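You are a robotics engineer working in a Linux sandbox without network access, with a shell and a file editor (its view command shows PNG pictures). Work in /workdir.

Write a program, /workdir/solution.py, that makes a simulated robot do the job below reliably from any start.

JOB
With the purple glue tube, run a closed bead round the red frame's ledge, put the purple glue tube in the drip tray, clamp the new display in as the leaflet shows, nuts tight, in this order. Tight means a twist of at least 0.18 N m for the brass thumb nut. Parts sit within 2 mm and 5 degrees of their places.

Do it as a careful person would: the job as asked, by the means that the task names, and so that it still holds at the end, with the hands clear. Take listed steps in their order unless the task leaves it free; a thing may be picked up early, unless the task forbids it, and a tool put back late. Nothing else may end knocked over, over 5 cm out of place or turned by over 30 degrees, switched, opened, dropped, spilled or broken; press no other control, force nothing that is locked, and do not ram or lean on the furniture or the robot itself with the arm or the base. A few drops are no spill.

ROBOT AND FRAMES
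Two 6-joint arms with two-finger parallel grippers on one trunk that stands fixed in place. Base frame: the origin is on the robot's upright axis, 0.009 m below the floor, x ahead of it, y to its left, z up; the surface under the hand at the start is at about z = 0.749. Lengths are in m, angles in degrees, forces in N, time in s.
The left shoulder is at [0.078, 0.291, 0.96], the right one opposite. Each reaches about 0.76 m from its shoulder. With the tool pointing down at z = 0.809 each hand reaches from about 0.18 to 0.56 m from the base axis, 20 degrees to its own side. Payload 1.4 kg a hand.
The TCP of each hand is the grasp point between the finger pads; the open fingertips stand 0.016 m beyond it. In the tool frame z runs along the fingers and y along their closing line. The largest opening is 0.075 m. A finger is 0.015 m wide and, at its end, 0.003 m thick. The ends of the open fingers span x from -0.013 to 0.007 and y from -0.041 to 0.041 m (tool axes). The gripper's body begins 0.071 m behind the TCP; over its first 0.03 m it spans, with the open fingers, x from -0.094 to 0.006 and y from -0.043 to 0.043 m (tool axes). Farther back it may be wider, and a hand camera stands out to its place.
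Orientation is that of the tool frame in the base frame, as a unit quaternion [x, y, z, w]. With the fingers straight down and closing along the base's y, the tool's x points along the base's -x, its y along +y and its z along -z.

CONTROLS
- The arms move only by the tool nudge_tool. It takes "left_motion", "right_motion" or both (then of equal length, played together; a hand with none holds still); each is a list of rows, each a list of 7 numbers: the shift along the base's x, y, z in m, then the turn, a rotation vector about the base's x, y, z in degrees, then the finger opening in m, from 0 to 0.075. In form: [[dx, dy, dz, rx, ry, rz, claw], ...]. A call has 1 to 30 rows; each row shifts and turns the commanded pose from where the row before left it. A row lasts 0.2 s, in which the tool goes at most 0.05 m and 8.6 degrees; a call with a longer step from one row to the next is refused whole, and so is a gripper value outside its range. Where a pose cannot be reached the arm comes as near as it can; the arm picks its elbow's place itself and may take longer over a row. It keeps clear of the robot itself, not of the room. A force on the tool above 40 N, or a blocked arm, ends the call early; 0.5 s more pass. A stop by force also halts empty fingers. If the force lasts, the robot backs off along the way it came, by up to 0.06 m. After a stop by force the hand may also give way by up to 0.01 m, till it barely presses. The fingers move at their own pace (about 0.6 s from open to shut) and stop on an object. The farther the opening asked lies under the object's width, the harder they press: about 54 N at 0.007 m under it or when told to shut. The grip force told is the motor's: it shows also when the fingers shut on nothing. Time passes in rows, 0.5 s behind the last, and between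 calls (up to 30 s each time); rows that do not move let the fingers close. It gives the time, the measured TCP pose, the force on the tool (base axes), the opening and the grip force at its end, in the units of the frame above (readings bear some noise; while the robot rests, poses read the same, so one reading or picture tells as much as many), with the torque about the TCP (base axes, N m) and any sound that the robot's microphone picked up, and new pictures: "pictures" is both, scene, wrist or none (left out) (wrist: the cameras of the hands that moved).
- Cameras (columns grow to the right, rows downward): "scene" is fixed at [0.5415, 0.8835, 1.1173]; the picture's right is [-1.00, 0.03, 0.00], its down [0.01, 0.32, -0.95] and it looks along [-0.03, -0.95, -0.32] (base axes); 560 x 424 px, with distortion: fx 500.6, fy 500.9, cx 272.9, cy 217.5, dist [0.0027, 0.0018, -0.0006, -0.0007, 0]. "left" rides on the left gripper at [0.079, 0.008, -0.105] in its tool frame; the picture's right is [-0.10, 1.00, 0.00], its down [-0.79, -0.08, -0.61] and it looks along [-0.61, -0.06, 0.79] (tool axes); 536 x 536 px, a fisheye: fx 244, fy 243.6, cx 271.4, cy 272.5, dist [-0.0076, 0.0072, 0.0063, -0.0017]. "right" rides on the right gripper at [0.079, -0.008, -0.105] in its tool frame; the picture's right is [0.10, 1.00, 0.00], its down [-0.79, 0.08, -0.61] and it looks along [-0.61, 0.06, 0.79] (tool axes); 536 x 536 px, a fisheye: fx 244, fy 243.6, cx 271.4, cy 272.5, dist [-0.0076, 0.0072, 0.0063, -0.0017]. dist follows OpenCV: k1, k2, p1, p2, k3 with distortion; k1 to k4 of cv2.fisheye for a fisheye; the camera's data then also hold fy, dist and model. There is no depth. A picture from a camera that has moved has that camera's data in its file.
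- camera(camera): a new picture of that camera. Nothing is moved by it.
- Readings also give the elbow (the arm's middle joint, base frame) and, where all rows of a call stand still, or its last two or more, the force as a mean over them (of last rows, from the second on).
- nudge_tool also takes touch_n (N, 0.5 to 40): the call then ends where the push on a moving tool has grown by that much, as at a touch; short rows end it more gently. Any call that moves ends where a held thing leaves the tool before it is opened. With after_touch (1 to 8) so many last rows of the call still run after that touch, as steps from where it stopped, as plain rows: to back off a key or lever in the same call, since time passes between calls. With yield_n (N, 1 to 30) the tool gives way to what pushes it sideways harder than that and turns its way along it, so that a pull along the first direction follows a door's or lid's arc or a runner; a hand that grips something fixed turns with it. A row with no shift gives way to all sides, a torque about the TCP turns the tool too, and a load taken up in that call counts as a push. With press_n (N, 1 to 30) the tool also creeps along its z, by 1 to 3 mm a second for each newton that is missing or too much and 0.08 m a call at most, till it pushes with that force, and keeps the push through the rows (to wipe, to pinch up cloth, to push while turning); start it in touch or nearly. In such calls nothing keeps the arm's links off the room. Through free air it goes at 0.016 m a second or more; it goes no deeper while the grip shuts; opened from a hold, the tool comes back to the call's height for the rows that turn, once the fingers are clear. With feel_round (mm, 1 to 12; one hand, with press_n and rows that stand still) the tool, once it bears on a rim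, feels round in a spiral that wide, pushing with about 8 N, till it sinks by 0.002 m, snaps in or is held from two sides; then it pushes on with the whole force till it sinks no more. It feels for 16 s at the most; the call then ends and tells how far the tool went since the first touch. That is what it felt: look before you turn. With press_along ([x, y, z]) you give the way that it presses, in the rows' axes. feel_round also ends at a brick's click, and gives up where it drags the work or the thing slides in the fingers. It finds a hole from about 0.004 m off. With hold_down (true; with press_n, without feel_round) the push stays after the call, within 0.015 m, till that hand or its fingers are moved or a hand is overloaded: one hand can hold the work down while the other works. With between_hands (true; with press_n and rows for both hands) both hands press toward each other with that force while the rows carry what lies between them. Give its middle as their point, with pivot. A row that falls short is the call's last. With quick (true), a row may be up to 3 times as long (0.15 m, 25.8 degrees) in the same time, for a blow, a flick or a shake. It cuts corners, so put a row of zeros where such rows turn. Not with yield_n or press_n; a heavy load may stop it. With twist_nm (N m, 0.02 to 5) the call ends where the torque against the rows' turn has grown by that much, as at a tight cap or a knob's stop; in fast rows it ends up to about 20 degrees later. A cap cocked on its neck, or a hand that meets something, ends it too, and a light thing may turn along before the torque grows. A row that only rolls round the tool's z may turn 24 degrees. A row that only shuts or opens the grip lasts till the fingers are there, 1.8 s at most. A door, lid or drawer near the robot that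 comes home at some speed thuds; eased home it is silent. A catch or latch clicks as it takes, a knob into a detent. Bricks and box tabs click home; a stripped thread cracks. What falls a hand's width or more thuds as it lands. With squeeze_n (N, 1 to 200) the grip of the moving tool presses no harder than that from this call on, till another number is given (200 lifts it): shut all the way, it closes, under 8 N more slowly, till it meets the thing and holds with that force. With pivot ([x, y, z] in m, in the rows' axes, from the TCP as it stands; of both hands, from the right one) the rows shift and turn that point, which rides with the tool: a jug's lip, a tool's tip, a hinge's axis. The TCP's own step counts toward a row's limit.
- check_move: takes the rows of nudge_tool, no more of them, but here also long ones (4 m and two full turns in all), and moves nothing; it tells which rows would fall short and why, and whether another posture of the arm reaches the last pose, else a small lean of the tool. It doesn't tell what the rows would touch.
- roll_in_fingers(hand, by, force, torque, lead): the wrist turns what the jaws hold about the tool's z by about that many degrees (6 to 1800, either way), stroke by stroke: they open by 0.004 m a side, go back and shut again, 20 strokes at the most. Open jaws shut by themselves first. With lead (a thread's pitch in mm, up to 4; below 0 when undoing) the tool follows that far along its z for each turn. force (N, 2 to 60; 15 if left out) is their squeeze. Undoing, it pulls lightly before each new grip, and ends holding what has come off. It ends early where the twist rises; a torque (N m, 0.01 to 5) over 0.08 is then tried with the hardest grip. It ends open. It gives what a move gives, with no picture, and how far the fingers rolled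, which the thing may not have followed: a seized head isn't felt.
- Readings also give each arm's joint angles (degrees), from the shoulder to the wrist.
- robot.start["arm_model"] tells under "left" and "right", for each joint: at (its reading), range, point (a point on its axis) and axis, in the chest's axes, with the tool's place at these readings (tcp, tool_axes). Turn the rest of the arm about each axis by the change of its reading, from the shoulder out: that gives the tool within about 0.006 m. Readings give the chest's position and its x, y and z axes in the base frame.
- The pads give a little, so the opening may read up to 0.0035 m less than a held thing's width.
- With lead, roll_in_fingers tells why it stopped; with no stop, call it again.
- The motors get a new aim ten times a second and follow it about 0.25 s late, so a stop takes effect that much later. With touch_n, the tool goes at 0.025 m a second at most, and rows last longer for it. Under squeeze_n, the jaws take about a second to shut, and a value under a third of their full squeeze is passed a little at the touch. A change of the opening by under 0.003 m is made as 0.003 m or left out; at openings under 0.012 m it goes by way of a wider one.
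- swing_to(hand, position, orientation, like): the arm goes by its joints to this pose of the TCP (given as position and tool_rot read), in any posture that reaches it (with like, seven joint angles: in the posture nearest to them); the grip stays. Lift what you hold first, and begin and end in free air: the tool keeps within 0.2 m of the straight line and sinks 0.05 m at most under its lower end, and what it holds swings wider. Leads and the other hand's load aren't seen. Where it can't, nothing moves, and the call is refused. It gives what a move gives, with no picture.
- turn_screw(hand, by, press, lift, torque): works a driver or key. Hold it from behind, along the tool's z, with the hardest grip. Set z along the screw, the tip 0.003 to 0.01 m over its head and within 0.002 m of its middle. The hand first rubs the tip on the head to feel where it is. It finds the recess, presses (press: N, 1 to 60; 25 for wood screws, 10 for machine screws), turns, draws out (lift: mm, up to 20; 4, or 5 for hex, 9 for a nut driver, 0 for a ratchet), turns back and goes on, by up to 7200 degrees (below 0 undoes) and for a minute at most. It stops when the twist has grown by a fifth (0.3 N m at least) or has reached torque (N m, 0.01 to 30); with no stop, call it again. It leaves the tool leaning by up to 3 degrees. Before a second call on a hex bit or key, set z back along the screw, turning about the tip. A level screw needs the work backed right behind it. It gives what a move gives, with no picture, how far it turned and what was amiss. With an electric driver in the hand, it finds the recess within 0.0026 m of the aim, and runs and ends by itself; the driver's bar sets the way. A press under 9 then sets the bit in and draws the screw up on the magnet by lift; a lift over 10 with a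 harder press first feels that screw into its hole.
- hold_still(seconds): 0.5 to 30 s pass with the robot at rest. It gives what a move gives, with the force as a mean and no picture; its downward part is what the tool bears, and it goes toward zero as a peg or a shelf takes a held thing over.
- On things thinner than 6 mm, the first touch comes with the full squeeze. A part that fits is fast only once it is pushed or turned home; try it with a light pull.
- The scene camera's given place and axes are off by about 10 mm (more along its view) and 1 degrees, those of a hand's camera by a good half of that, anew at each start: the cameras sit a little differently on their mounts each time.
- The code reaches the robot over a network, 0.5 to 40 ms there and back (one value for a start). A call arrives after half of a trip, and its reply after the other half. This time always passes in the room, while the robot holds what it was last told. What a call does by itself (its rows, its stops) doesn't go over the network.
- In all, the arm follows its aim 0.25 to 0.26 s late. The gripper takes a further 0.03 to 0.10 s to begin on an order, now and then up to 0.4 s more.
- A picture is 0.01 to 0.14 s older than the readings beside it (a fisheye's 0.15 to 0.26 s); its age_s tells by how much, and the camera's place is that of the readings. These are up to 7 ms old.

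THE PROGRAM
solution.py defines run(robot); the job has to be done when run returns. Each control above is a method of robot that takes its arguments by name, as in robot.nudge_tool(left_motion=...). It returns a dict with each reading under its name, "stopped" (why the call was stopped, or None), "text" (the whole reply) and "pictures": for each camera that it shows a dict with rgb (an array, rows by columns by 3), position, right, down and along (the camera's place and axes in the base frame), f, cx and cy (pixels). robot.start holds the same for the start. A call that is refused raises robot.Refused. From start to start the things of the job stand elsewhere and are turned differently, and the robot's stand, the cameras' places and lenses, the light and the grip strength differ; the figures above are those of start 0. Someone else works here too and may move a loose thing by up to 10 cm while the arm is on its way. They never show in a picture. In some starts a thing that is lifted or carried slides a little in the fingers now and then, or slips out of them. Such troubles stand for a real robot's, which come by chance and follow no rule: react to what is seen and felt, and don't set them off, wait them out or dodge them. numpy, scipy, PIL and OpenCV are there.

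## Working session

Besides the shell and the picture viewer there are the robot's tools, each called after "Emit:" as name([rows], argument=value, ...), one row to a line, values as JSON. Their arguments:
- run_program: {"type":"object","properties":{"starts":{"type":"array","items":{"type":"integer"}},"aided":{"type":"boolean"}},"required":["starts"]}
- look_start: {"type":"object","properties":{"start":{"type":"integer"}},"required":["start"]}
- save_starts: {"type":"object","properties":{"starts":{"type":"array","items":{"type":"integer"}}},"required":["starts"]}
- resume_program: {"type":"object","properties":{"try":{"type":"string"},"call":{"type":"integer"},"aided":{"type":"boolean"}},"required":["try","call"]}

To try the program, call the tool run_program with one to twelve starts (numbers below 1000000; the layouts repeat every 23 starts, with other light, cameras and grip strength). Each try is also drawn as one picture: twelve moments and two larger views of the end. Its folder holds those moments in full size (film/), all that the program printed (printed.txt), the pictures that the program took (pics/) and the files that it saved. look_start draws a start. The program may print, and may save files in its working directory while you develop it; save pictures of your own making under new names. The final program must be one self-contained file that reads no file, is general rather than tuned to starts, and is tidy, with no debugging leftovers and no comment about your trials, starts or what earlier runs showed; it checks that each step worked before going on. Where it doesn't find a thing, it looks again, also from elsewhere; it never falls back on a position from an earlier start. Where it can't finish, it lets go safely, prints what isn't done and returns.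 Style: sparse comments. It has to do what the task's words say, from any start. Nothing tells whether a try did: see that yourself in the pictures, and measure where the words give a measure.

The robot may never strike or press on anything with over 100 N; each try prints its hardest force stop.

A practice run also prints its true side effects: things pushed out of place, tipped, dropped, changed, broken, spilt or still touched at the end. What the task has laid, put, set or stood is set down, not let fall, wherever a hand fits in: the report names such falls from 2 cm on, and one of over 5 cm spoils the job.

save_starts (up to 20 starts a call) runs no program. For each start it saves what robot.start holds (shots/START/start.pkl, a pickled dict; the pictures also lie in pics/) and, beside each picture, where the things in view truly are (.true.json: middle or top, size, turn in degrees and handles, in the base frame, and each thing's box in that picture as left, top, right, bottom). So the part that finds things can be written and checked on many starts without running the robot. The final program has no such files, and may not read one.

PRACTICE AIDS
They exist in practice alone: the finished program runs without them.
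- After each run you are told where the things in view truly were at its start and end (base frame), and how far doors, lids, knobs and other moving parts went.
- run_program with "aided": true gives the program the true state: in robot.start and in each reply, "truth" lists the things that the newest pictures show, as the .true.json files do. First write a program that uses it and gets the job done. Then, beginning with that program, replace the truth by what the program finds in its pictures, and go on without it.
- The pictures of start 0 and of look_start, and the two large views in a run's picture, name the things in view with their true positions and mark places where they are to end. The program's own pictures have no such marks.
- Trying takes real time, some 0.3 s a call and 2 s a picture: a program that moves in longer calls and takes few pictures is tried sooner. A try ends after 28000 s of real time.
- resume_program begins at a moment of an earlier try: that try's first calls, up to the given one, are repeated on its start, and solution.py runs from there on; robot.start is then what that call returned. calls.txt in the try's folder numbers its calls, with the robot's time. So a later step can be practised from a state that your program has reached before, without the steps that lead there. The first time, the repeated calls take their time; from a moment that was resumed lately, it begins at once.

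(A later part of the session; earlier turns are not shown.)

```bash
cd /workdir && cat src/plan.py src/things.py
```

```text
# --------------------------------------------------------- keeping in the clear

def studded(solids, spacing):
    """Points about that far apart on the edges and across the faces of convex solids."""
    points = []
    for solid in solids:
        a, b = solid[ConvexHull(solid).simplices[:, [[0, 1], [1, 2], [2, 0]]].reshape(-1, 2).T]
        points.append(np.linspace(a, b, 25).reshape(-1, 3))
    points = np.concatenate([*solids, *points])
    return points[np.unique(np.round(points / spacing), axis=0, return_index=True)[1]]


@functools.cache
def hand_points(opening):
    solids = gripper_solids(opening) + [np.r_[np.eye(3), -np.eye(3)] * 0.018 + [0.088, 0, -0.117]]
    fine = studded(solids, 0.005)
    return np.r_[studded(solids, 0.018), fine[fine[:, 2] > -0.01]]


def balls(arm, q):
    """The arm as spheres: rows of centre and radius."""
    (shoulder, elbow, crook, wrist, motor, knuckle), T = arm.chain.links(q)
    hand = apply(T, np.array([[-44, 0, -125], [-44, 0, -75], [-15, 0, -30], [0, 0, 0], [35, 0, -117], [88, 0, -117]]) * MM)
    centres = np.r_[np.linspace(shoulder, elbow, 4), np.linspace(crook, wrist, 4), [motor, knuckle], hand]
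    return np.c_[centres, np.array([55, 50, 50, 55, 45, 45, 45, 50, 50, 50, 40, 62, 45, 30, 15, 22]) * MM]


def apart(a, b):
    return (cdist(a[:, :3], b[:, :3]) - a[:, 3:] - b[:, 3]).min()


class Trunk(Thing):
    blocks = blocks((20, 0, 95, 400, 0, 800, 905), (0, 0, 45, 45, 45, 0, 1600), (60, 300, 55, 55, 55, 800, 1000), (60, -300, 55, 55, 55, 800, 1000))


def strain(q):
    """Cost of a posture: a stretched elbow is hard to steer finely, and joints need room to their stops."""
    return (max(0, -deg(q[2]) - 25) / 20) ** 2 + 4 * np.exp(-deg(np.minimum(q - Chain.LOW, Chain.HIGH - q)) / 4).sum()


def afresh(target, eyes, steep):
    """Rates lines of sight: unlike those from the given eyes, and about so steep."""
    before = unit(np.reshape(eyes, (-1, 3)) - target)
    return lambda back: 3 * max((before @ back) ** 2, default=0) + ((deg(math.asin(back[2])) - steep) / 20) ** 2 + 20 * max(0, 0.42 - back[2])


class Bench:
    """The two arms, what is known of the things, and safe ways among them."""

    def __init__(self, robot):
        self.arms = [Arm(robot, side) for side in ("left", "right")]
        self.trunk = Trunk(np.eye(4))
        self.press, self.tray, self.stand = Press(), Tray(), Stand()
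        self.tube, self.display, self.pad, self.plate = Tube(), Display(), Pad(), Plate()
        self.nuts = [Nut() for _ in STUDS]
        self.things = [self.press, self.stand, self.tube, self.tray, self.display, self.pad, self.plate, *self.nuts]
        self.table = 0.74
        self.floor = self.table + 0.175
        self.ground, self.posts = None, np.zeros((0, 3))

    def other(self, arm):
        return self.arms[arm is self.arms[0]]

    def room(self, points, *ignored):
        """The least distance from the points to the things on the bench."""
        low, high = points.min(0) - 0.17, points.max(0) + 0.17
        near = [thing for thing in self.things if not thing.lost and thing not in ignored
                and ((low < thing.centre) & (thing.centre < high)).all()]
        return min([0.04, *(thing.distance(points) for thing in near)])

    def cost(self, arm, T, opening, *ignored):
        """How awkward a working pose is; infinite where the hand cannot be."""
        q = arm.solve(T)
        if q is None or self.trunk.distance(balls(arm, q)[7:, :3]) < 0.06:
            return np.inf
        points = apply(T, hand_points(opening))
        room = self.room(points, *ignored)
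        tips = hand_points(opening)[:, 2] > 0
        if room < 0 or points[tips, 2].min() < self.table - 0.005:
            return np.inf
        room = min(room, points[~tips, 2].min() - self.table)
        crowd = (cdist(self.posts[:, :2], points[points[:, 2] < self.table + 0.13, :2]) < 0.025).any(0).sum()
        return strain(q) + (0.006 / (room + 0.002)) ** 2 + min(3, crowd / 20) if room > 0 else np.inf

    def bulk(self, arm):
        load = [apply(arm.load.hold, studded(arm.load.solids, 0.012))] if arm.load else []
        return np.concatenate([hand_points(round(arm.opening, 2)), *load])

    def leeway(self, arm, q, bulk):
        """Room to spare for an arm that passes through a posture."""
        points, other = apply(arm.place(q), bulk), self.other(arm)
        return min(self.room(points, arm.load), points[:, 2].min() - self.floor,
                   self.trunk.distance(balls(arm, q)[7:, :3]) - 0.05, apart(balls(arm, q), balls(other, other.q)) - 0.02)

    def route(self, arm, goal):
        """The lowest way to a posture that keeps clear: up, across and down."""
        bulk, ends = self.bulk(arm), [arm.tool, arm.place(goal)]
        wanted = min(0.018, *(self.leeway(arm, q, bulk) - 0.002 for q in (arm.q, goal)))
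        best = -np.inf, None

        def raised(T, level):
            rise = max(0, level - T[2, 3])
            inward = unit((arm.chain.foot - T[:3, 3]) * [1, 1, 0])
            options = (arm.solve(moved(T, rise * (Z + pull * inward))) for pull in (0, 0.3, 0.6, 1))
            return min((q for q in options if q is not None), key=lambda q: max(strain(q), 2), default=None)

        for level in min(T[2, 3] for T in ends) + np.array([0, 0.025, 0.05, 0.08, 0.12, 0.17, 0.23]):
            stops = [arm.q, *(raised(T, level) for T in ends if level > T[2, 3] + 0.005), goal]
            if any(q is None for q in stops):
                continue
            path = np.concatenate([np.linspace(a, b, 2 + int(abs(b - a).max() / rad(2.5))) for a, b in zip(stops, stops[1:])])
            places = np.array([arm.place(q)[:3, 3] for q in path])
            needed = np.minimum(0.018, wanted + 0.3 * cdist(places, places[[0, -1]]).min(1))
            spare = min(self.leeway(arm, q, bulk) - need for q, need in zip(path, needed))
            if spare > best[0]:
                best = spare, stops[1:]
            if spare >= 0:
                break
        return best

    def travel(self, arm, T):
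        goal, other = arm.reach(T), self.other(arm)
        spare, stops = self.route(arm, goal)
        if (spare < 0 or apart(balls(arm, goal), balls(other, other.q)) < 0.03) and not other.load and not self.parked(other):
            self.run(other, self.route(other, other.reach(self.berth(other))))
            spare, stops = self.route(arm, goal)
        self.run(arm, (spare, stops))

    def run(self, arm, route):
        spare, stops = route
        spare < 0 and print(f"   route {arm.side} spare {spare * 1000:.0f}")  #DEV
        if spare < -0.012:
            raise Setback(f"no clear way for the {arm.side} arm")
        if arm.calls > 20:
            arm.rejoin()
        arm.local = arm.local * math.exp(-abs(stops[-1] - arm.q).max() / rad(30))
        for q in stops:
            arm.trace([q], speed=0.5 if arm.load else 0.9)
            if arm.tool[2, 3] < self.table + (0.3 if arm.load else 0.15):
                arm.catch_up(q)

    def berth(self, arm, azimuth=35, radius=0.25, tilt=10):
        azimuth = rad(azimuth) * np.sign(arm.chain.foot[1])
        return pose(arm.chain.foot + rot(Z * azimuth) @ [radius, 0, 0.04], facing(azimuth, rad(tilt)))

    def parked(self, arm):
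        return norm(gap(arm.tool, self.berth(arm))[:3]) < 0.04

    def park(self, arm):
        if not self.parked(arm):
            self.travel(arm, self.berth(arm))

    def rise(self, arm, height, speed=0.04):
        """Go straight up, or as straight as the arm's reach allows."""
        inward = unit((arm.chain.foot - arm.tool[:3, 3]) * [1, 1, 0])
        goals = [moved(arm.tool, height * (Z + pull * inward)) for pull in (0, 0.15, 0.4, 1)]
        path = next(([q for q in map(arm.solve, line(arm.tool, T, 0.2 * speed)) if q is not None]
                     for T in goals if arm.solve(T) is not None), None)
        path = path or [arm.q - (JOINTS == 1) * height / 0.45]
        arm.trace(path, free=False)
        arm.catch_up(path[-1])

    def vantage(self, arm, target, shown, distance, dislike, coming=()):
        """Bring a hand's camera to where it has a clear view of the target, from the side least disliked."""
        other, bulk, options = self.other(arm), self.bulk(arm), []
        lens = arm.lens.without(np.eye(4), gripper_solids(arm.opening if arm.load else arm.claw))
        for turn, tilt in itertools.product(range(-100, 101, 20), range(-32, 81, 16)):
            axes = facing(arm.bearing(target) + rad(turn), rad(tilt))
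            for low, aside in [*itertools.product((-2, 13), (0, 24, -24)), (26, 0), (38, 0)]:
                back = -axes @ rot(X * rad(aside)) @ rot(-Y * rad(low)) @ Z
                rating = dislike(back) + abs(aside) / 100
                for scale in (1, 1.2, 1.45, 1.8, 2.3):
                    T = pose(target + back * distance * scale - axes @ arm.mount[:3, 3], axes)
                    q = arm.solve(T)
                    if q is not None:
                        seen = lens.sees(lens.pixel(apply(inv(T), [target, *shown])))
                        effort = strain(q) / 3 + abs(q - arm.q).max() / 4
                        options.append((rating + effort + 2 * scale - 8 * seen.mean() - 8 * seen[0], q, T))
        screen = apply(other.tool, hand_points(round(other.opening, 2)))
        busy = np.concatenate([balls(other, q) for q in (other.q, *coming)])
        for _, q, T in sorted(options, key=first):
            sight = np.linspace(apply(T, arm.mount[:3, 3]), target, 30)[:-4]
            if (apart(balls(arm, q), busy) > 0.05 and self.leeway(arm, q, bulk) > 0.025 and cdist(sight, screen).min() > 0.014
                    and apart(np.c_[sight, np.zeros(len(sight))], balls(other, other.q)[:11]) > 0.01
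                    and self.room(sight, self.tube, other.load) > 0.002):
                route = self.route(arm, q)
                if route[0] >= 0:
                    return self.run(arm, route)
        raise Setback(f"the {arm.side} camera finds no place to look from")


# ---------------------------------------------------- the things of the job

NEARBY = 0.005 * np.array([0 * X, X, -X, Y, -Y])


def level(T):
    return pose(T[:3, 3], rot(Z * math.atan2(T[1, 0], T[0, 0])))


def merit(fit):
    return fit.support * fit.count ** 0.25


def blocks(*rows):
    """Rounded upright boxes from rows of (x, y, half x, half y, corner radius, bottom, top) in mm."""
    return np.array([[x, y, (low + high) / 2, a - r, b - r, (high - low) / 2, r] for x, y, a, b, r, low, high in rows]) * MM


def pinch(azimuth, tilt, clear, bite=0.007):
    """Tool pose whose fingertips end clear above a thing's underside and by bite past its middle."""
    height = clear + 0.007 * math.cos(tilt) + 0.006 * abs(math.sin(tilt))
    return pose(Z * height, facing(azimuth, tilt)) @ pose(Z * (bite - 0.016))


class Thing:
    """A thing of the job: how it looks, what room it takes and how it is held."""

    period, rest, size, sure = 180, 0.0, 0.05, 0.6
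    spread, play, wobble = (6, 6, 8, 6, 6, 4), (2, 2, 2, 2, 2, 2), 0.0
    spots, tint = np.zeros((0, 3)), LIGHT
    squeeze, gape, weight, nearby, rigid = 12, OPEN, 0.0, 1.0, True

    def __init__(self, T=None):
        self.pose, self.lost = T, T is None
        self.home = self.hold = self.hand = None
        self.seen = []

    @property
    def centre(self):
        return apply(self.pose, self.blocks[0, :3])

    @property
    def in_hand(self):
        return self.hand is not None and self.hand.load is self

    def distance(self, points):
        p = abs(apply(inv(self.pose), points)[:, None] - self.blocks[:, :3]) - self.blocks[:, 3:6]
        side = norm(np.maximum(p[..., :2], 0), axis=2) + np.minimum(p[..., :2].max(2), 0) - self.blocks[:, 6]
        outside = np.hypot(np.maximum(side, 0), np.maximum(p[..., 2], 0))
        return (outside + np.minimum(np.maximum(side, p[..., 2]), 0)).min()

    def near(self, T, within):
        return (abs(gap(np.eye(4), inv(T) @ self.pose)) < metric(within)).all()

    def coloured(self, views, T):
        shares = [np.zeros(0)]
        for view in views if len(self.spots) else []:
            uv = view.pixel(apply(T, self.spots))
            colour = view.sample(view.rgb, uv)[view.sees(uv)]
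            shares.append(colour @ self.tint / (colour.mean(1) + 10))
        shares = np.concatenate(shares)
        self.shares = shares  #DEV
        return (shares < 0.15).sum() <= 0.25 * len(shares)

    def upright(self, T):
        return level(T) if T[2, 2] > math.cos(rad(self.wobble)) else T

    def match(self, views, guess, spread=None, reaches=(8, 4, 2), prior=None):
        fit = Fit(views, self.edges, guess, self.spread if spread is None else spread, reaches, prior)
        close = min(norm(gap(view.pose, fit.pose)[:3]) for view in views) < 0.5
        fit.good = close and fit.support > self.sure and fit.count > 15 and self.coloured(views, fit.pose)
        return fit

    def polish(self, views, fit):
        """Hop out of a fit that has caught on other edges near by."""
        for _ in range(3):
            ray = unit(fit.pose[:3, 3] - views[-1].pose[:3, 3])
            hops = [0.003 * depth * ray + 0.25 * fit.pose[:3, :3] @ shift for depth in (0, 1, -1) for shift in NEARBY]
            best = max((self.match(views, moved(fit.pose, hop), self.play, (2.5, 2, 2), fit.pose) for hop in hops), key=counted)
            if best.count < 1.03 * fit.count + 2:
                break
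            fit = best
        return fit

    def track(self, views):
        """The thing's pose in the hand, from views placed in the tool's frame."""
        fit = other = self.match(views, self.hold, self.play, (6, 3, 2))
        swings = [pose(axes=rot(Y * angle)) for angle in rad([-30, -20, -12, -5, 5, 12, 20, 30])]
        slides = [pose(shift * far) for shift in NEARBY[1:, [0, 2, 1]] for far in (1, 2.5)]
        for enough, slips in ((0.8, swings + slides), (0.52, [slide @ swing for slide in slides for swing in swings])):
            if other.support < enough:
                other = max(other, *(self.match(views, T @ self.hold, self.play, (10, 5, 3, 2)) for T in slips), key=merit)
        if other.count > 1.2 * fit.count and other.support > 1.25 * fit.support:
            fit = other
        if not self.rigid:
            return fit
        fit, earlier, self.seen = self.polish(views, fit), self.seen[-6:], views
        if earlier:
            joint = self.polish(earlier + views, self.match(earlier + views, self.hold, self.play, (3, 2)))
            steady = self.match(views, joint.pose, np.full(6, 0.001), (2,))
            if steady.count > 0.87 * fit.count:
                fit, self.seen = steady, earlier + views
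        return fit

    def seeds(self, views, ground, count):
        return scan(views, self.edges, ground, rad(np.arange(0, self.period, 5)), count)

    def candidates(self, views, ground, count=10):
        fits = [self.match(nearest(views, T @ pose(self.blocks[0, :3]), self.size), T) for T in self.seeds(views, ground, count)]
        return sorted((fit for fit in fits if fit.good), key=merit, reverse=True)

    def grasps(self):
        return [((tilt / 40) ** 2, pinch(rad(azimuth), rad(tilt), self.clear)) for azimuth in self.azimuths for tilt in self.tilts]

    def stances(self):
        return [pose(axes=rot(Z * turn)) for turn in rad(np.arange(0, self.period, 30))]

    def approach(self, grasp, distance):
        return moved(self.pose @ grasp, Z * distance)

    def fills(self, opening):
        return -0.0045 < opening - self.width < 0.0012

    def held(self, tool):
        hold = inv(tool) @ self.pose
        middle = apply(hold, Z * inv(hold)[2, 3])
        return moved(hold, -Y * middle[1])


class Press(Thing):
    name, period, rest, sure = "press", 360, -TABLE_Z, 0.8
    spread = (20, 20, 30, 6, 6, 5)
    edges = PRESS_EDGES
    blocks = blocks((0, 0, 66, 112, 0, -12, 0), (0, 0, 36, 78, 8, 0, 6), *((x, y, 3, 3, 3, 0, 35) for x, y, _ in STUDS / MM))


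class Tray(Thing):
    name = "drip tray"
    edges = TRAY_EDGES
    blocks = blocks((0, 0, 110, 42, 0, 0, 4), *((107 * s, 0, 3, 42, 0, 0, 18) for s in (1, -1)),
                    *((0, 40 * s, 110, 3, 0, 0, 18) for s in (1, -1)))


class Stand(Thing):
    name, period, size, sure = "glue stand", 1, 0.03, 0.33
    spread = (6, 6, 2, 0.1, 0.1, 1)
    edges = staticmethod(stand_edges)
    blocks = blocks((0, 0, 20, 20, 20, 0, 62), (0, 0, 35, 35, 35, 0, 5))


class Tube(Thing):
    name, size, sure, lift = "glue tube", 0.02, 0.4, 0.09
    width, squeeze, gape, weight, rigid = 0.018, 8, 0.055, 0.4, False
    nearby = np.array([0.1, 1, 0.2, 1, 0.2, 0.5])
    spread, play = (5, 5, 5, 4, 4, 20), (4, 4, 3, 3, 3, 1)
    solids = TUBE_SOLIDS
    blocks = blocks((0, 0, 21, 12, 10, 22, 153), (0, 0, 3, 3, 3, 0, 22))
    sheathed = True

    def edges(self, eye):
        edges = np.concatenate([tube_outline(eye), tube_edges(eye)])
        return edges[edges["at"][:, 2] > 0.056 * self.sheathed]

    def seeds(self, views, ground, count):
        if self.sheathed:
            stands = scan(views, stand_edges, ground, np.zeros(1), 2)
            return [T @ pose(Z * 0.012, rot(Z * yaw)) for T in stands for yaw in rad([0, 45, 90, 135])]
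        flat = self.lying(0, 90, 0, 0.083)
        ground, count = ground + Z * 0.016, count // 2
        outlined = scan(views, shifted(self.edges(Y), flat), ground, rad(np.arange(0, 360, 5)), count)
        ways = [self.lying(*way) for way in itertools.product((0, 180), (96, 84), (0, 30, -30), (0.075, 0.083, 0.091))]
        return [T @ way for T in (*outlined, *purple_patches(views, ground)) for way in ways]

    def candidates(self, views, ground, count=10):
        return [fit for fit in super().candidates(views, ground, count) if self.sheathed or fit.support > 0.52]

    @staticmethod
    def lying(heading, pitch, roll, middle):
        return pose(-Z * 0.004, rot(Z * rad(heading)) @ rot(X * rad(pitch)) @ rot(Z * rad(roll))) @ pose(-Z * middle)

    def grasps(self):
        turns, backs = (range(-30, 31, 15), [0]) if self.sheathed else (range(-90, 90, 15), [0.011])
        return [(((tilt - 55) / 20) ** 2 + abs(turn) / 20, pose(Z * 0.095, facing(rad(side + turn), rad(tilt))) @ pose(-Z * back))
                for side in (0, 180) for turn in turns for tilt in (45, 55, 65, 75, 90) for back in backs]

    def approach(self, grasp, distance):
        T = self.pose @ grasp
        return moved(T, -1.6 * distance * unit(T[:3, 2] * [1, 1, 0.3]) if self.sheathed else Z * distance)

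    def fills(self, opening):
        return 0.011 < opening < 0.045

    def held(self, tool):
        hold = super().held(tool)
        return hold @ pose(axes=rot(Z * self.sheathed * wrap(math.atan2(-hold[1, 0], hold[1, 1]), np.pi)))


class Display(Thing):
    name, period, rest = "display", 360, 0.012
    edges, solids = DISPLAY_EDGES, [DISPLAY_SOLID]
    blocks = blocks((0, 0, 34, 76.5, 8, 0, 3))
    spots, tint = circle(0.002, 0.003, (0, 0.062), 4), RED
    width, squeeze, weight, clear, lift = 0.068, 30, 0.6, -0.001, 0.03
    azimuths, tilts, turns = (-90, 90), range(-15, 46, 5), (0,)


class Pad(Thing):
    name, rest, sure = "rubber pad", 0.012, 0.48
    solids = [PAD_SOLID]
    blocks = blocks((0, 0, 28, 72, 0, 0, 8))
    spots, tint = rounded(0.02, 0.064, 0.008), ORANGE
    width, squeeze, weight, clear, lift = 0.056, 22, 0.7, 0.002, 0.03
    azimuths, tilts, turns = (-90, 90), range(-15, 46, 5), (0, 180)

    def edges(self, eye):
        """The rubber is narrower while it is squeezed."""
        return pad_edges(eye, 27.1 if self.in_hand else 27.83)


class Plate(Thing):
    name, rest, size, sure = "press plate", 0.012, 0.06, 0.55
    edges, solids, holes = staticmethod(plate_edges), [SHEET, KNOB], STUDS * [1, 1, 0]
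    blocks = blocks((0, 0, 62, 84, 0, 0, 8), (0, 0, 15, 15, 15, 8, 35))
    width, squeeze, gape, weight, clear, lift = 0.03, 40, 0.06, 2.5, 0.014, 0.035
    azimuths, tilts, turns = range(0, 360, 10), range(0, 56, 5), (0, 180)

    def stances(self):
        return [moved(T, Z * 0.009) for T in super().stances()]


class Nut(Thing):
    name, period, size, sure = "thumb nut", 1, 0.01, 0.42
    spread, play, wobble = (6, 6, 6, 10, 10, 0.01), (2, 2, 2, 0.5, 0.5, 0.01), 13
    edges, solids, holes = staticmethod(nut_edges), [NUT_SOLID], np.zeros((1, 3))
    blocks = blocks((0, 0, 13, 13, 13, 0, 14))
    spots, tint = circle(0.007, 0.011, count=8), BRASS
    width, squeeze, gape, weight, clear, lift = 0.026, 30, 0.042, 0.5, 0.003, 0.03
    turns = range(0, 360, 15)
    stud, thread, drags = None, 0.0047, ()

    @staticmethod
    def on_rim(heading):
        return pose(Z * 0.0125, rot(Z * rad(heading)) @ rot(Y * rad(90))) @ pose(-Z * 0.009)

    def seeds(self, views, ground, count):
        ways = [np.eye(4)]
        if self.home is not None:
            ways += [*map(self.on_rim, range(0, 360, 30)), pose(Z * 0.014, rot(Y * np.pi))]
        return [T @ way for T in super().seeds(views, ground, count) for way in ways]

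    def stances(self):
        return [np.eye(4), *map(self.on_rim, range(45, 360, 90) if self.pose[2, 2] < -0.5 else ())]

    def grasps(self):
        usual = itertools.product(self.turns, (0, 10, 20, 30, 40, 46, 50, 55, 60, 75, 90, 110, 130, 143, -130), [0.007])
        far = itertools.product(range(0, 360, 4), (46, 49, 52, 54), [0.003])
        return [(min(abs(tilt) / 40, 1.5) ** 2 + 500 * (0.007 - bite), pinch(rad(azimuth), rad(tilt), self.clear, bite))
                for azimuth, tilt, bite in (*usual, *far)]
```

```bash
cd /workdir && cat src/cam.py src/fit.py src/press.py src/tube.py src/parts.py my/dev.py
```

```text
# ----------------------------------------------------------------- cameras

class View:
    """One picture with its lens and the camera's pose."""

    def __init__(self, picture):
        self.rgb = np.asarray(picture["rgb"], np.float32)
        axes = np.array([picture["right"], picture["down"], picture["along"]], float).T
        self.pose = pose(picture["position"], rot(rotvec(axes)))
        self.focal = np.array([picture["f"], picture.get("fy", picture["f"])])
        self.centre = np.array([picture["cx"], picture["cy"]])
        self.dist = np.asarray(picture.get("dist", np.zeros(5)), float)
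        self.fisheye = picture.get("model") == "fisheye"
        h, w = self.rgb.shape[:2]
        self.usable = np.zeros((h, w), np.uint8)
        self.usable[2:-2, 2:-2] = 1
        if self.fisheye:
            rows, cols = np.mgrid[:h, :w]
            self.usable[np.hypot(cols - self.centre[0], rows - self.centre[1]) > w / 2 - 3] = 0

    def _bend(self, t):
        k = self.dist
        if self.fisheye:
            return 1 + t ** 2 * (k[0] + t ** 2 * (k[1] + t ** 2 * (k[2] + t ** 2 * k[3])))
        return 1 + t ** 2 * (k[0] + t ** 2 * k[1])

    def project(self, p):
        p = np.asarray(p, float)
        r = np.hypot(p[..., 0], p[..., 1]) + 1e-12
        t = np.minimum(np.arctan2(r, p[..., 2]), 1.4)
        if not self.fisheye:
            t = np.tan(t)
        return p[..., :2] * (t * self._bend(t) / r)[..., None] * self.focal + self.centre

    def pixel(self, points):
        return self.project(apply(inv(self.pose), points))

    def ray(self, pixels):
        m = (np.asarray(pixels, float) - self.centre) / self.focal
        t = r = norm(m, axis=-1, keepdims=True) + 1e-12
        for _ in range(4):
            t = r / self._bend(t)
        if not self.fisheye:
            t = np.arctan(t)
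        return np.concatenate([m / r * np.sin(t), np.cos(t)], -1)

    def sample(self, image, pixels, how=cv2.INTER_LINEAR):
        uv = np.asarray(pixels, np.float32)
        flat = uv.reshape(-1, uv.shape[-2], 2)
        return cv2.remap(image, flat, None, how).reshape(uv.shape[:-1] + image.shape[2:])

    def sees(self, pixels):
        return self.sample(self.usable, pixels, cv2.INTER_NEAREST) > 0

    def within(self, T):
        """The same view, placed in the frame T."""
        view = copy.copy(self)
        view.pose = inv(T) @ self.pose
        return view

    def without(self, T, solids):
        """The same view less the pixels that convex solids at pose T cover."""
        view = copy.copy(self)
        view.usable = self.usable.copy()
        for solid in solids:
            points = apply(inv(self.pose) @ T, ((solid[:, None] + solid) / 2).reshape(-1, 3))
            points = points[points[:, 2] > 0]
            if len(points) > 2:
                hull = cv2.convexHull(np.round(self.project(points)).astype(np.int32))
                cv2.fillConvexPoly(view.usable, hull, 0)
                cv2.polylines(view.usable, [hull], True, 0, 4)
        return view


# ------------------------------------------------------------ edge fitting

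LIGHT = np.array([0.33, 0.34, 0.33])
GREEN = np.array([-0.6, 1.0, -0.4])
RED = np.array([1.0, -0.6, -0.4])
WARM = np.array([1.0, 0.0, -1.0])
STEP, RIDGE, EITHER = range(3)
EDGE = np.dtype([("at", float, 3), ("along", float, 3), ("out", float, 3),
                 ("tint", float, 3), ("kind", int), ("drop", float)])


def strand(points, out, tint, kind=STEP, drop=0.0, spacing=0.002):
    """Edge samples along a polyline; tint is the colour that grows toward out.

    Where the wall under the edge faces the camera, the outline lies lower by drop."""
    points = np.asarray(points, float)
    legs = np.diff(points, axis=0)
    marks = np.r_[0, np.cumsum(norm(legs, axis=1))]
    count = max(1, round(marks[-1] / spacing))
    stations = (np.arange(count) + 0.5) * marks[-1] / count
    leg = np.searchsorted(marks, stations) - 1
    edges = np.zeros(count, EDGE)
    edges["along"] = unit(legs[leg])
    edges["at"] = points[leg] + edges["along"] * (stations - marks[leg])[:, None]
    edges["out"] = np.cross(edges["along"], Z) if out is None else out
    edges["tint"], edges["kind"], edges["drop"] = tint, kind, drop
    return edges


def loop(points, tint, **style):
    return strand([*points, points[0]], None, tint, **style)


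def rounded(half_x, half_y, z=0.0, radius=0.0, centre=(0, 0)):
    points = []
    for k, (sx, sy) in enumerate([(1, 1), (-1, 1), (-1, -1), (1, -1)]):
        for a in (k + np.linspace(0, 1, 5 if radius else 1)) * np.pi / 2:
            points.append([centre[0] + sx * (half_x - radius) + radius * math.cos(a),
                           centre[1] + sy * (half_y - radius) + radius * math.sin(a), z])
    return np.array(points)


def circle(radius, z=0.0, centre=(0, 0), count=32):
    a = np.arange(count) * 2 * np.pi / count
    return np.c_[centre[0] + radius * np.cos(a), centre[1] + radius * np.sin(a), np.full(count, z)]


def outline(solid, eye, tint, **style):
    """Edge samples along the silhouette of a convex solid, seen from eye."""
    ahead = unit(solid.mean(0) - eye)
    right = unit(np.cross(ahead, [0.01, 0.02, 1]))
    rays = solid - eye
    flat = np.c_[rays @ right, rays @ np.cross(ahead, right)] / (rays @ ahead)[:, None]
    hull = solid[cv2.convexHull(flat.astype(np.float32), returnPoints=False).ravel()]
    edges = loop(hull, tint, **style)
    edges["out"] = unit(np.cross(edges["along"], edges["at"] - eye))
    return edges


def toward(edges, eye, least=0.25):
    return edges[(unit((eye - edges["at"]) * [1, 1, 0]) * edges["out"]).sum(1) > least]


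class Match:
    """Where the edges of a model at pose T (in the camera's frame) show in a picture."""

    def __init__(self, view, T, edges, reach, least=1.2):
        eye = inv(T)[:3, 3]
        if callable(edges):
            edges = edges(eye)
        facing = ((eye - edges["at"]) * edges["out"]).sum(1) > 0
        points = edges["at"] - np.outer(edges["drop"] * facing, Z)
        uv = view.project(apply(T, points))
        along = unit(view.project(apply(T, points + 1e-4 * edges["along"])) - uv + 1e-12)
        normal = along[:, ::-1] * [1, -1]
        outward = view.project(apply(T, points + 1e-4 * edges["out"])) - uv
        normal *= np.where((normal * outward).sum(1) < 0, -1, 1)[:, None]
        offsets = np.arange(-reach - 3, reach + 3.1, 0.5)
        scan = uv[:, None] + normal[:, None] * offsets[:, None]
        colour = sum(view.sample(view.rgb, scan + k * along[:, None]) for k in (-1.2, 0, 1.2)) / 3
        profile = (colour * edges["tint"][:, None]).sum(2)
        slope = 2 * ndimage.gaussian_filter1d(profile, 1.6, order=1, mode="nearest")
        crest = -4 * ndimage.gaussian_filter1d(profile - profile.mean(1, keepdims=True), 2.4, order=2, mode="nearest")
        change = 1.2 * norm(ndimage.gaussian_filter1d(colour, 1.6, axis=1, order=1, mode="nearest"), axis=2)
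        response = np.choose(edges["kind"][:, None], [slope, crest, change])
        before, middle, after = response[:, :-2], response[:, 1:-1], response[:, 2:]
        peak = (middle >= before) & (middle > after) & (middle > least) & (abs(offsets[1:-1]) <= reach)
        peak &= view.sees(scan[:, 1:-1])
        score = np.where(peak, np.sqrt(abs(middle)) * np.exp(-0.5 * (offsets[1:-1] / reach) ** 2), 0)
        pick = np.arange(len(edges)), score.argmax(1)
        shift = 0.25 * (before[pick] - after[pick]) / np.minimum(before[pick] - 2 * middle[pick] + after[pick], -1e-6)
        self.view = view
        self.visible = view.sees(uv)
        self.found = self.visible & (score[pick] > 0)
        self.points, self.normal = points[self.found], normal[self.found]
        self.pixels = (uv + normal * (offsets[1:-1][pick[1]] + shift)[:, None])[self.found]
        self.weight = np.minimum(1, middle[pick][self.found] / (3 * least))

    def errors(self, T):
        return ((self.view.project(apply(T, self.points)) - self.pixels) * self.normal).sum(1)


class Fit:
    """Pose of a model fitted to edges in one or more views.

    spread holds the prior's sigmas: three shifts (mm) and three turns (degrees) in the model's axes."""

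    NOISE = 0.8

    def __init__(self, views, edges, guess, spread, reaches=(6, 3, 2), prior=None):
        prior = guess if prior is None else prior
        scale = metric(spread)
        offset = inv(prior) @ guess
        x = np.r_[offset[:3, 3], rotvec(offset)] / scale
        eyes = [inv(view.pose) for view in views]

        def placed(x):
            return prior @ pose(x[:3] * scale[:3], rot(x[3:] * scale[3:]))

        def errors(x):
            T = placed(x)
            return np.concatenate([m.errors(eye @ T) for m, eye in zip(self.matches, eyes)])

        for reach in reaches:
            self.matches = [Match(view, eye @ placed(x), edges, reach) for view, eye in zip(views, eyes)]
            trust = np.concatenate([m.weight for m in self.matches]) / self.NOISE ** 2
            for width in (1.0, 0.5, 0.3, 0.2):
                e = errors(x)
                J = np.stack([(errors(x + 1e-3 * d) - e) / 1e-3 for d in np.eye(6)], 1)
                w = trust / (1 + (e / (width * reach + 0.2)) ** 2) ** 2
                H = J.T @ (J * w[:, None]) + np.eye(6)
                x = x - np.linalg.solve(H, J.T @ (w * e) + x)
        e = errors(x)
        self.pose = placed(x)
        self.cover = np.linalg.inv(H) * np.outer(scale, scale)
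        self.count = int((abs(e) < 0.9).sum())
        self.support = self.count / max(1, sum(m.visible.sum() for m in self.matches))


def shifted(edges, T):
    edges = edges.copy()
    edges["at"] = apply(T, edges["at"])
    for name in ("along", "out"):
        edges[name] = edges[name] @ T[:3, :3].T
    return edges


# --------------------------------------------------------------- the press

LEDGE_Z = 0.00593
TABLE_Z = -0.012
STUDS = np.array([[x, y, 0.035] for x, y in ((0.05, 0.066), (-0.05, -0.066), (0.05, -0.066), (-0.05, 0.066))])
PIN = np.r_[circle(2.95, -32, count=16), circle(2.95, -1, count=16), circle(2.1, 0, count=16)] * MM


def patch(xs, ys):
    return box(xs, ys, [LEDGE_Z / MM])[[3, 1, 0, 2]] * MM


BASE_EDGES = np.concatenate([
    loop(rounded(65.63, 111.45) * MM, np.array([-0.5, 0.65, -0.5]), drop=0.0009, spacing=0.0035),
    strand(np.array([[8.74, 87.74, 0], [0, 98.04, 0], [-8.74, 87.74, 0]]) * MM, None, -RED, spacing=0.0026)])
RIM = loop(rounded(35.07, 77.89, 6.83, 7.94) * MM, RED, kind=RIDGE, spacing=0.0035)
FRAME_EDGES = np.concatenate([
    RIM,
    loop(patch((-28.84, 28.8), (-56.83, -9.15)), LIGHT, spacing=0.0026),
    strand(patch((14.14, 27.55), (-70.21, -57.34))[[1, 2, 3, 0]], None, LIGHT, spacing=0.003),
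    strand(patch((-28.5, -10.58), (3.6, 31.47))[[2, 3, 0, 1]], None, LIGHT, spacing=0.0026)])
PRESS_EDGES = np.concatenate([BASE_EDGES, FRAME_EDGES])


def stud_edges(eye, stud):
    shank, tip = (outline(PIN + stud, eye, LIGHT, kind=EITHER, spacing=spacing) for spacing in (0.002, 0.0006))
    return np.concatenate([shank[shank["at"][:, 2] > 0.005], tip[tip["at"][:, 2] > 0.025]])


# ---------------------------------------------------------------- the tube

def ovals(*rows):
    return np.concatenate([circle(1, z) * [a, b, 1] for z, a, b in rows]) * MM


TUBE_RING = (47.84, 14.37, 13.27)
TUBE_NOZZLE = ovals((5.3, 1.4, 1.4), (14.37, 2.86, 2.86))
TUBE_SHOULDER = ovals((22.46, 11.0, 11.0), (24.17, 13.07, 12.91), TUBE_RING)
TUBE_WAIST = ovals(TUBE_RING, (78.4, 17.7, 10.95))
TUBE_BODY = ovals(TUBE_RING, (79.1, 17.4, 10.67), (117, 20.73, 5.58), (143.3, 22.84, 0.73))
TUBE_CRIMP = ovals((143.3, 22.84, 0.73), (153, 22.84, 0.73))
TUBE_SOLIDS = [ovals((0, 1, 1), (22, 4, 4)), TUBE_SHOULDER, TUBE_BODY, TUBE_CRIMP]


def tube_edges(eye):
    nozzle = outline(TUBE_NOZZLE, eye, LIGHT, spacing=0.001)
    shoulder = outline(TUBE_SHOULDER, eye, LIGHT, spacing=0.0015)
    waist = outline(TUBE_WAIST, eye, GREEN)
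    beside = abs(shoulder["at"] @ unit(np.cross(Z, eye))) > 0.0045
    return np.concatenate([nozzle[nozzle["at"][:, 2] < 0.0125], shoulder[beside & (shoulder["at"][:, 2] < 0.045)],
                           waist[abs(waist["at"][:, 2] - 0.063) < 0.013],
                           toward(loop(ovals(TUBE_RING), LIGHT, kind=RIDGE, spacing=0.0015), eye, 0.4)])


def tube_outline(eye):
    body, crimp = (outline(solid, eye, LIGHT, kind=EITHER, spacing=0.003) for solid in (TUBE_BODY, TUBE_CRIMP))
    band = strand([[-0.02, 0, 0.1454], [0.02, 0, 0.1454]], Z, LIGHT, spacing=0.003)
    return np.concatenate([body[abs(body["at"][:, 2] - 0.0995) < 0.0435], crimp[crimp["at"][:, 2] > 0.1435],
                           band[abs(unit(eye - band["at"])[:, 1]) > 0.3]])


# --------------------------------------------------------------- the parts

def drum(*rows, centre=(0, 0)):
    return np.concatenate([circle(radius, z, centre) for z, radius in rows]) * MM


ORANGE = np.array([0.8, -0.3, -0.5])
BRASS = np.array([0.9, -0.1, -0.8])
DISPLAY_SOLID = np.r_[rounded(34, 76.5, 0, 8), rounded(34, 76.5, 3, 8)] * MM
DISPLAY_EDGES = np.concatenate([
    loop(rounded(33.86, 76.43, 3, 7.94) * MM, (1, 0, 0), drop=0.0025, spacing=0.003),
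    loop(np.array([[11, 57.86, 3], [0, 70.56, 3], [-11, 57.86, 3]]) * MM, -RED)])
PAD_SOLID = box((-28, 28), (-72, 72), (0, 8)) * MM
SHEET = box((-62, 62), (-84, 84), (0, 8)) * MM
KNOB = drum((17.6, 12.1), (19.6, 14.8), (32.4, 14.8), (34.4, 13))
SHEET_EDGES = np.concatenate([loop(rounded(61.9, 83.8, 8) * MM, LIGHT, kind=EITHER, drop=0.0075, spacing=0.003),
                              *(loop(circle(0.00386, 0.008, stud), LIGHT, kind=EITHER) for stud in STUDS)])
NUT_SOLID = drum((3.7, 12.2), (4.7, 12.55), (13, 12.55), (14, 12.25))
NUT_HUB = drum((0.2, 7.9), (3.7, 7.9))
NUT_FACES = [np.concatenate([loop(circle(0.01235, rim), -BRASS, spacing=0.0015), loop(circle(0.0029, hole), BRASS, spacing=0.001)])
             for rim, hole in ((0.004, 0), (0.0137, 0.014))]


def pad_edges(eye, half_width):
    shape, top = (loop(rounded(half_width, 71.83, 8) * MM, -ORANGE, drop=drop, spacing=0.003) for drop in (0.0075, 0))
    return np.concatenate([shape, top[((eye - top["at"]) * top["out"]).sum(1) > 0.25 * abs(eye[2])]])


def plate_edges(eye):
    return np.concatenate([SHEET_EDGES, outline(KNOB, eye, LIGHT)])


def nut_edges(eye):
    steep = unit(eye - 0.009 * Z)[2]
    wall, hub = outline(NUT_SOLID, eye, -BRASS), outline(NUT_HUB, eye, -BRASS, spacing=0.001)
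    behind = (wall["at"][:, 2] - 0.009) * np.sign(steep) < 0.003
    head = np.concatenate([NUT_FACES[int(steep > 0)], wall[behind & (abs(steep) < 0.85)]])
    if abs(steep) > 0.5:
        return head
    beside = (abs(head["at"] @ unit(np.cross(Z, eye))) > 0.006) | (head["at"][:, 2] > 0.005)
    return np.concatenate([head[beside], hub[hub["at"][:, 2] < 0.001]])


TRAY_EDGES = loop(rounded(109.8, 42.3, 17, 12) * MM, np.array([-0.7, 0.85, -0.5]), spacing=0.005)
STAND_FOOT = drum((0, 35), (4, 35))
STAND_CUP = drum((5, 19.5), (62, 19.5))


def stand_edges(eye):
    cup = outline(STAND_CUP, eye, GREEN, spacing=0.003)
    return np.concatenate([outline(STAND_FOOT, eye, GREEN, spacing=0.003), cup[abs(cup["at"][:, 2] - 0.045) < 0.016],
                           loop(circle(0.017, 0.062), LIGHT, spacing=0.003)])
import time,sys,os
START=int((os.getcwd().split('start')+['-1'])[1])
np.set_printoptions(precision=1,suppress=True,linewidth=170)
class DEV:
    shots=0;tries=3;job=None;f=None
    @staticmethod
    def say(*a):
        if DEV.f is None: DEV.f=open('detail.txt','w')
        _print(f'[{DEV.shots}]',*a,file=DEV.f,flush=True)
    @staticmethod
    def tell(job,what,thing,fit,ref=None):
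        ref=thing.pose if ref is None else ref
        rel=gap(np.eye(4),inv(job.press.pose)@fit.pose)/metric(np.ones(6))
        DEV.say(what,thing.name,fit.count,f'{fit.support:.2f}',fit.good,'d',gap(ref,fit.pose)/metric(np.ones(6)),'at',rel,'col',np.round(np.percentile(getattr(thing,'shares',[]),[25,50])*100) if len(getattr(thing,'shares',[])) else '',DEV.err(job,thing,fit.pose))
    @staticmethod
    def err(job,thing,T):
        key={'glue tube':('purple',.0765),'display':('new display',.0015),'rubber pad':('rubber',.004),'press plate':('clear',.0172),'thumb nut':('nut',.007),'drip tray':('drip tray',.009)}.get(thing.name)
        a=max(job.arms,key=lambda a:a.reply['clock']);tr=getattr(a,'truth',None) or []
        if not key or getattr(job,'true',None) is None: return ''
        p=apply(inv(job.press.pose)@T,Z*key[1])
        c=[apply(inv(job.true),t['centre']) for t in tr if key[0] in t['name'] and 'centre' in t]
        return 'ERR '+str(min((p-x for x in c),key=norm)*1000) if c else ''
_print=print
def print(*a):
    DEV.say(*a)
    if VERBOSE or str(a[0]).startswith(('Not done',)): _print(*a)
def run(robot):
    if FROM:
        job=pload(f'/workdir/runs/{FROM}.pkl');DEV.shots=job.shots
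        for a in job.arms: a.robot=robot
    else:
        job=Job(robot);job.k=0
        if globals().get('SHORT'): job.dry=[0,1,30,31]
        if 'truth' in robot.start:
            f=[t for t in robot.start['truth'] if t['name']=='red frame'][0];job.true=pose(np.array(f['centre'])-[0,0,.004],rot(Z*rad(f['yaw']+180)))
    line_=[]
    if START in globals().get('DROP',{}):
        dose=Job.dose;job.dry=list(range(DROP[START]-1,DROP[START]+8));done=[]
        def drop(self,arm,station,yaw):
            if station==DROP[START] and not done:
                done.append(1);arm.load=None;arm.grip(.04,4);self.tube.lost=True;raise Setback('test drop')
            dose(self,arm,station,yaw)
        Job.dose=drop;globals()['LAST']=2
    if globals().get('SHORT'): Job.gaps=lambda *a:[]
    try:
        if 'EXP' in globals(): return EXP(job)
        for k,(name,step) in enumerate(job.steps()):
            if k<job.k or k in SKIP: continue
            if k>LAST: break
            ok=job.attempt(step);t=max(a.reply['clock'] for a in job.arms)
            line_.append(f'{k}:{t:.1f}');DEV.say('== step',k,name,ok,t,'cpu',round(time.process_time()))
            if not ok: print('Not done:',name);break
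            job.k=k+1;job.shots=DEV.shots;pdump(job,f's{k}.pkl')
        else:
            for a in job.arms: job.park(a)
    except Exception as e:
        import traceback;DEV.say(traceback.format_exc());_print('CRASH',repr(e)[:80])
    finally:
        pdump(job,'end.pkl');_print(' '.join(line_),'pics',DEV.shots,'cpu',round(time.process_time()))
```

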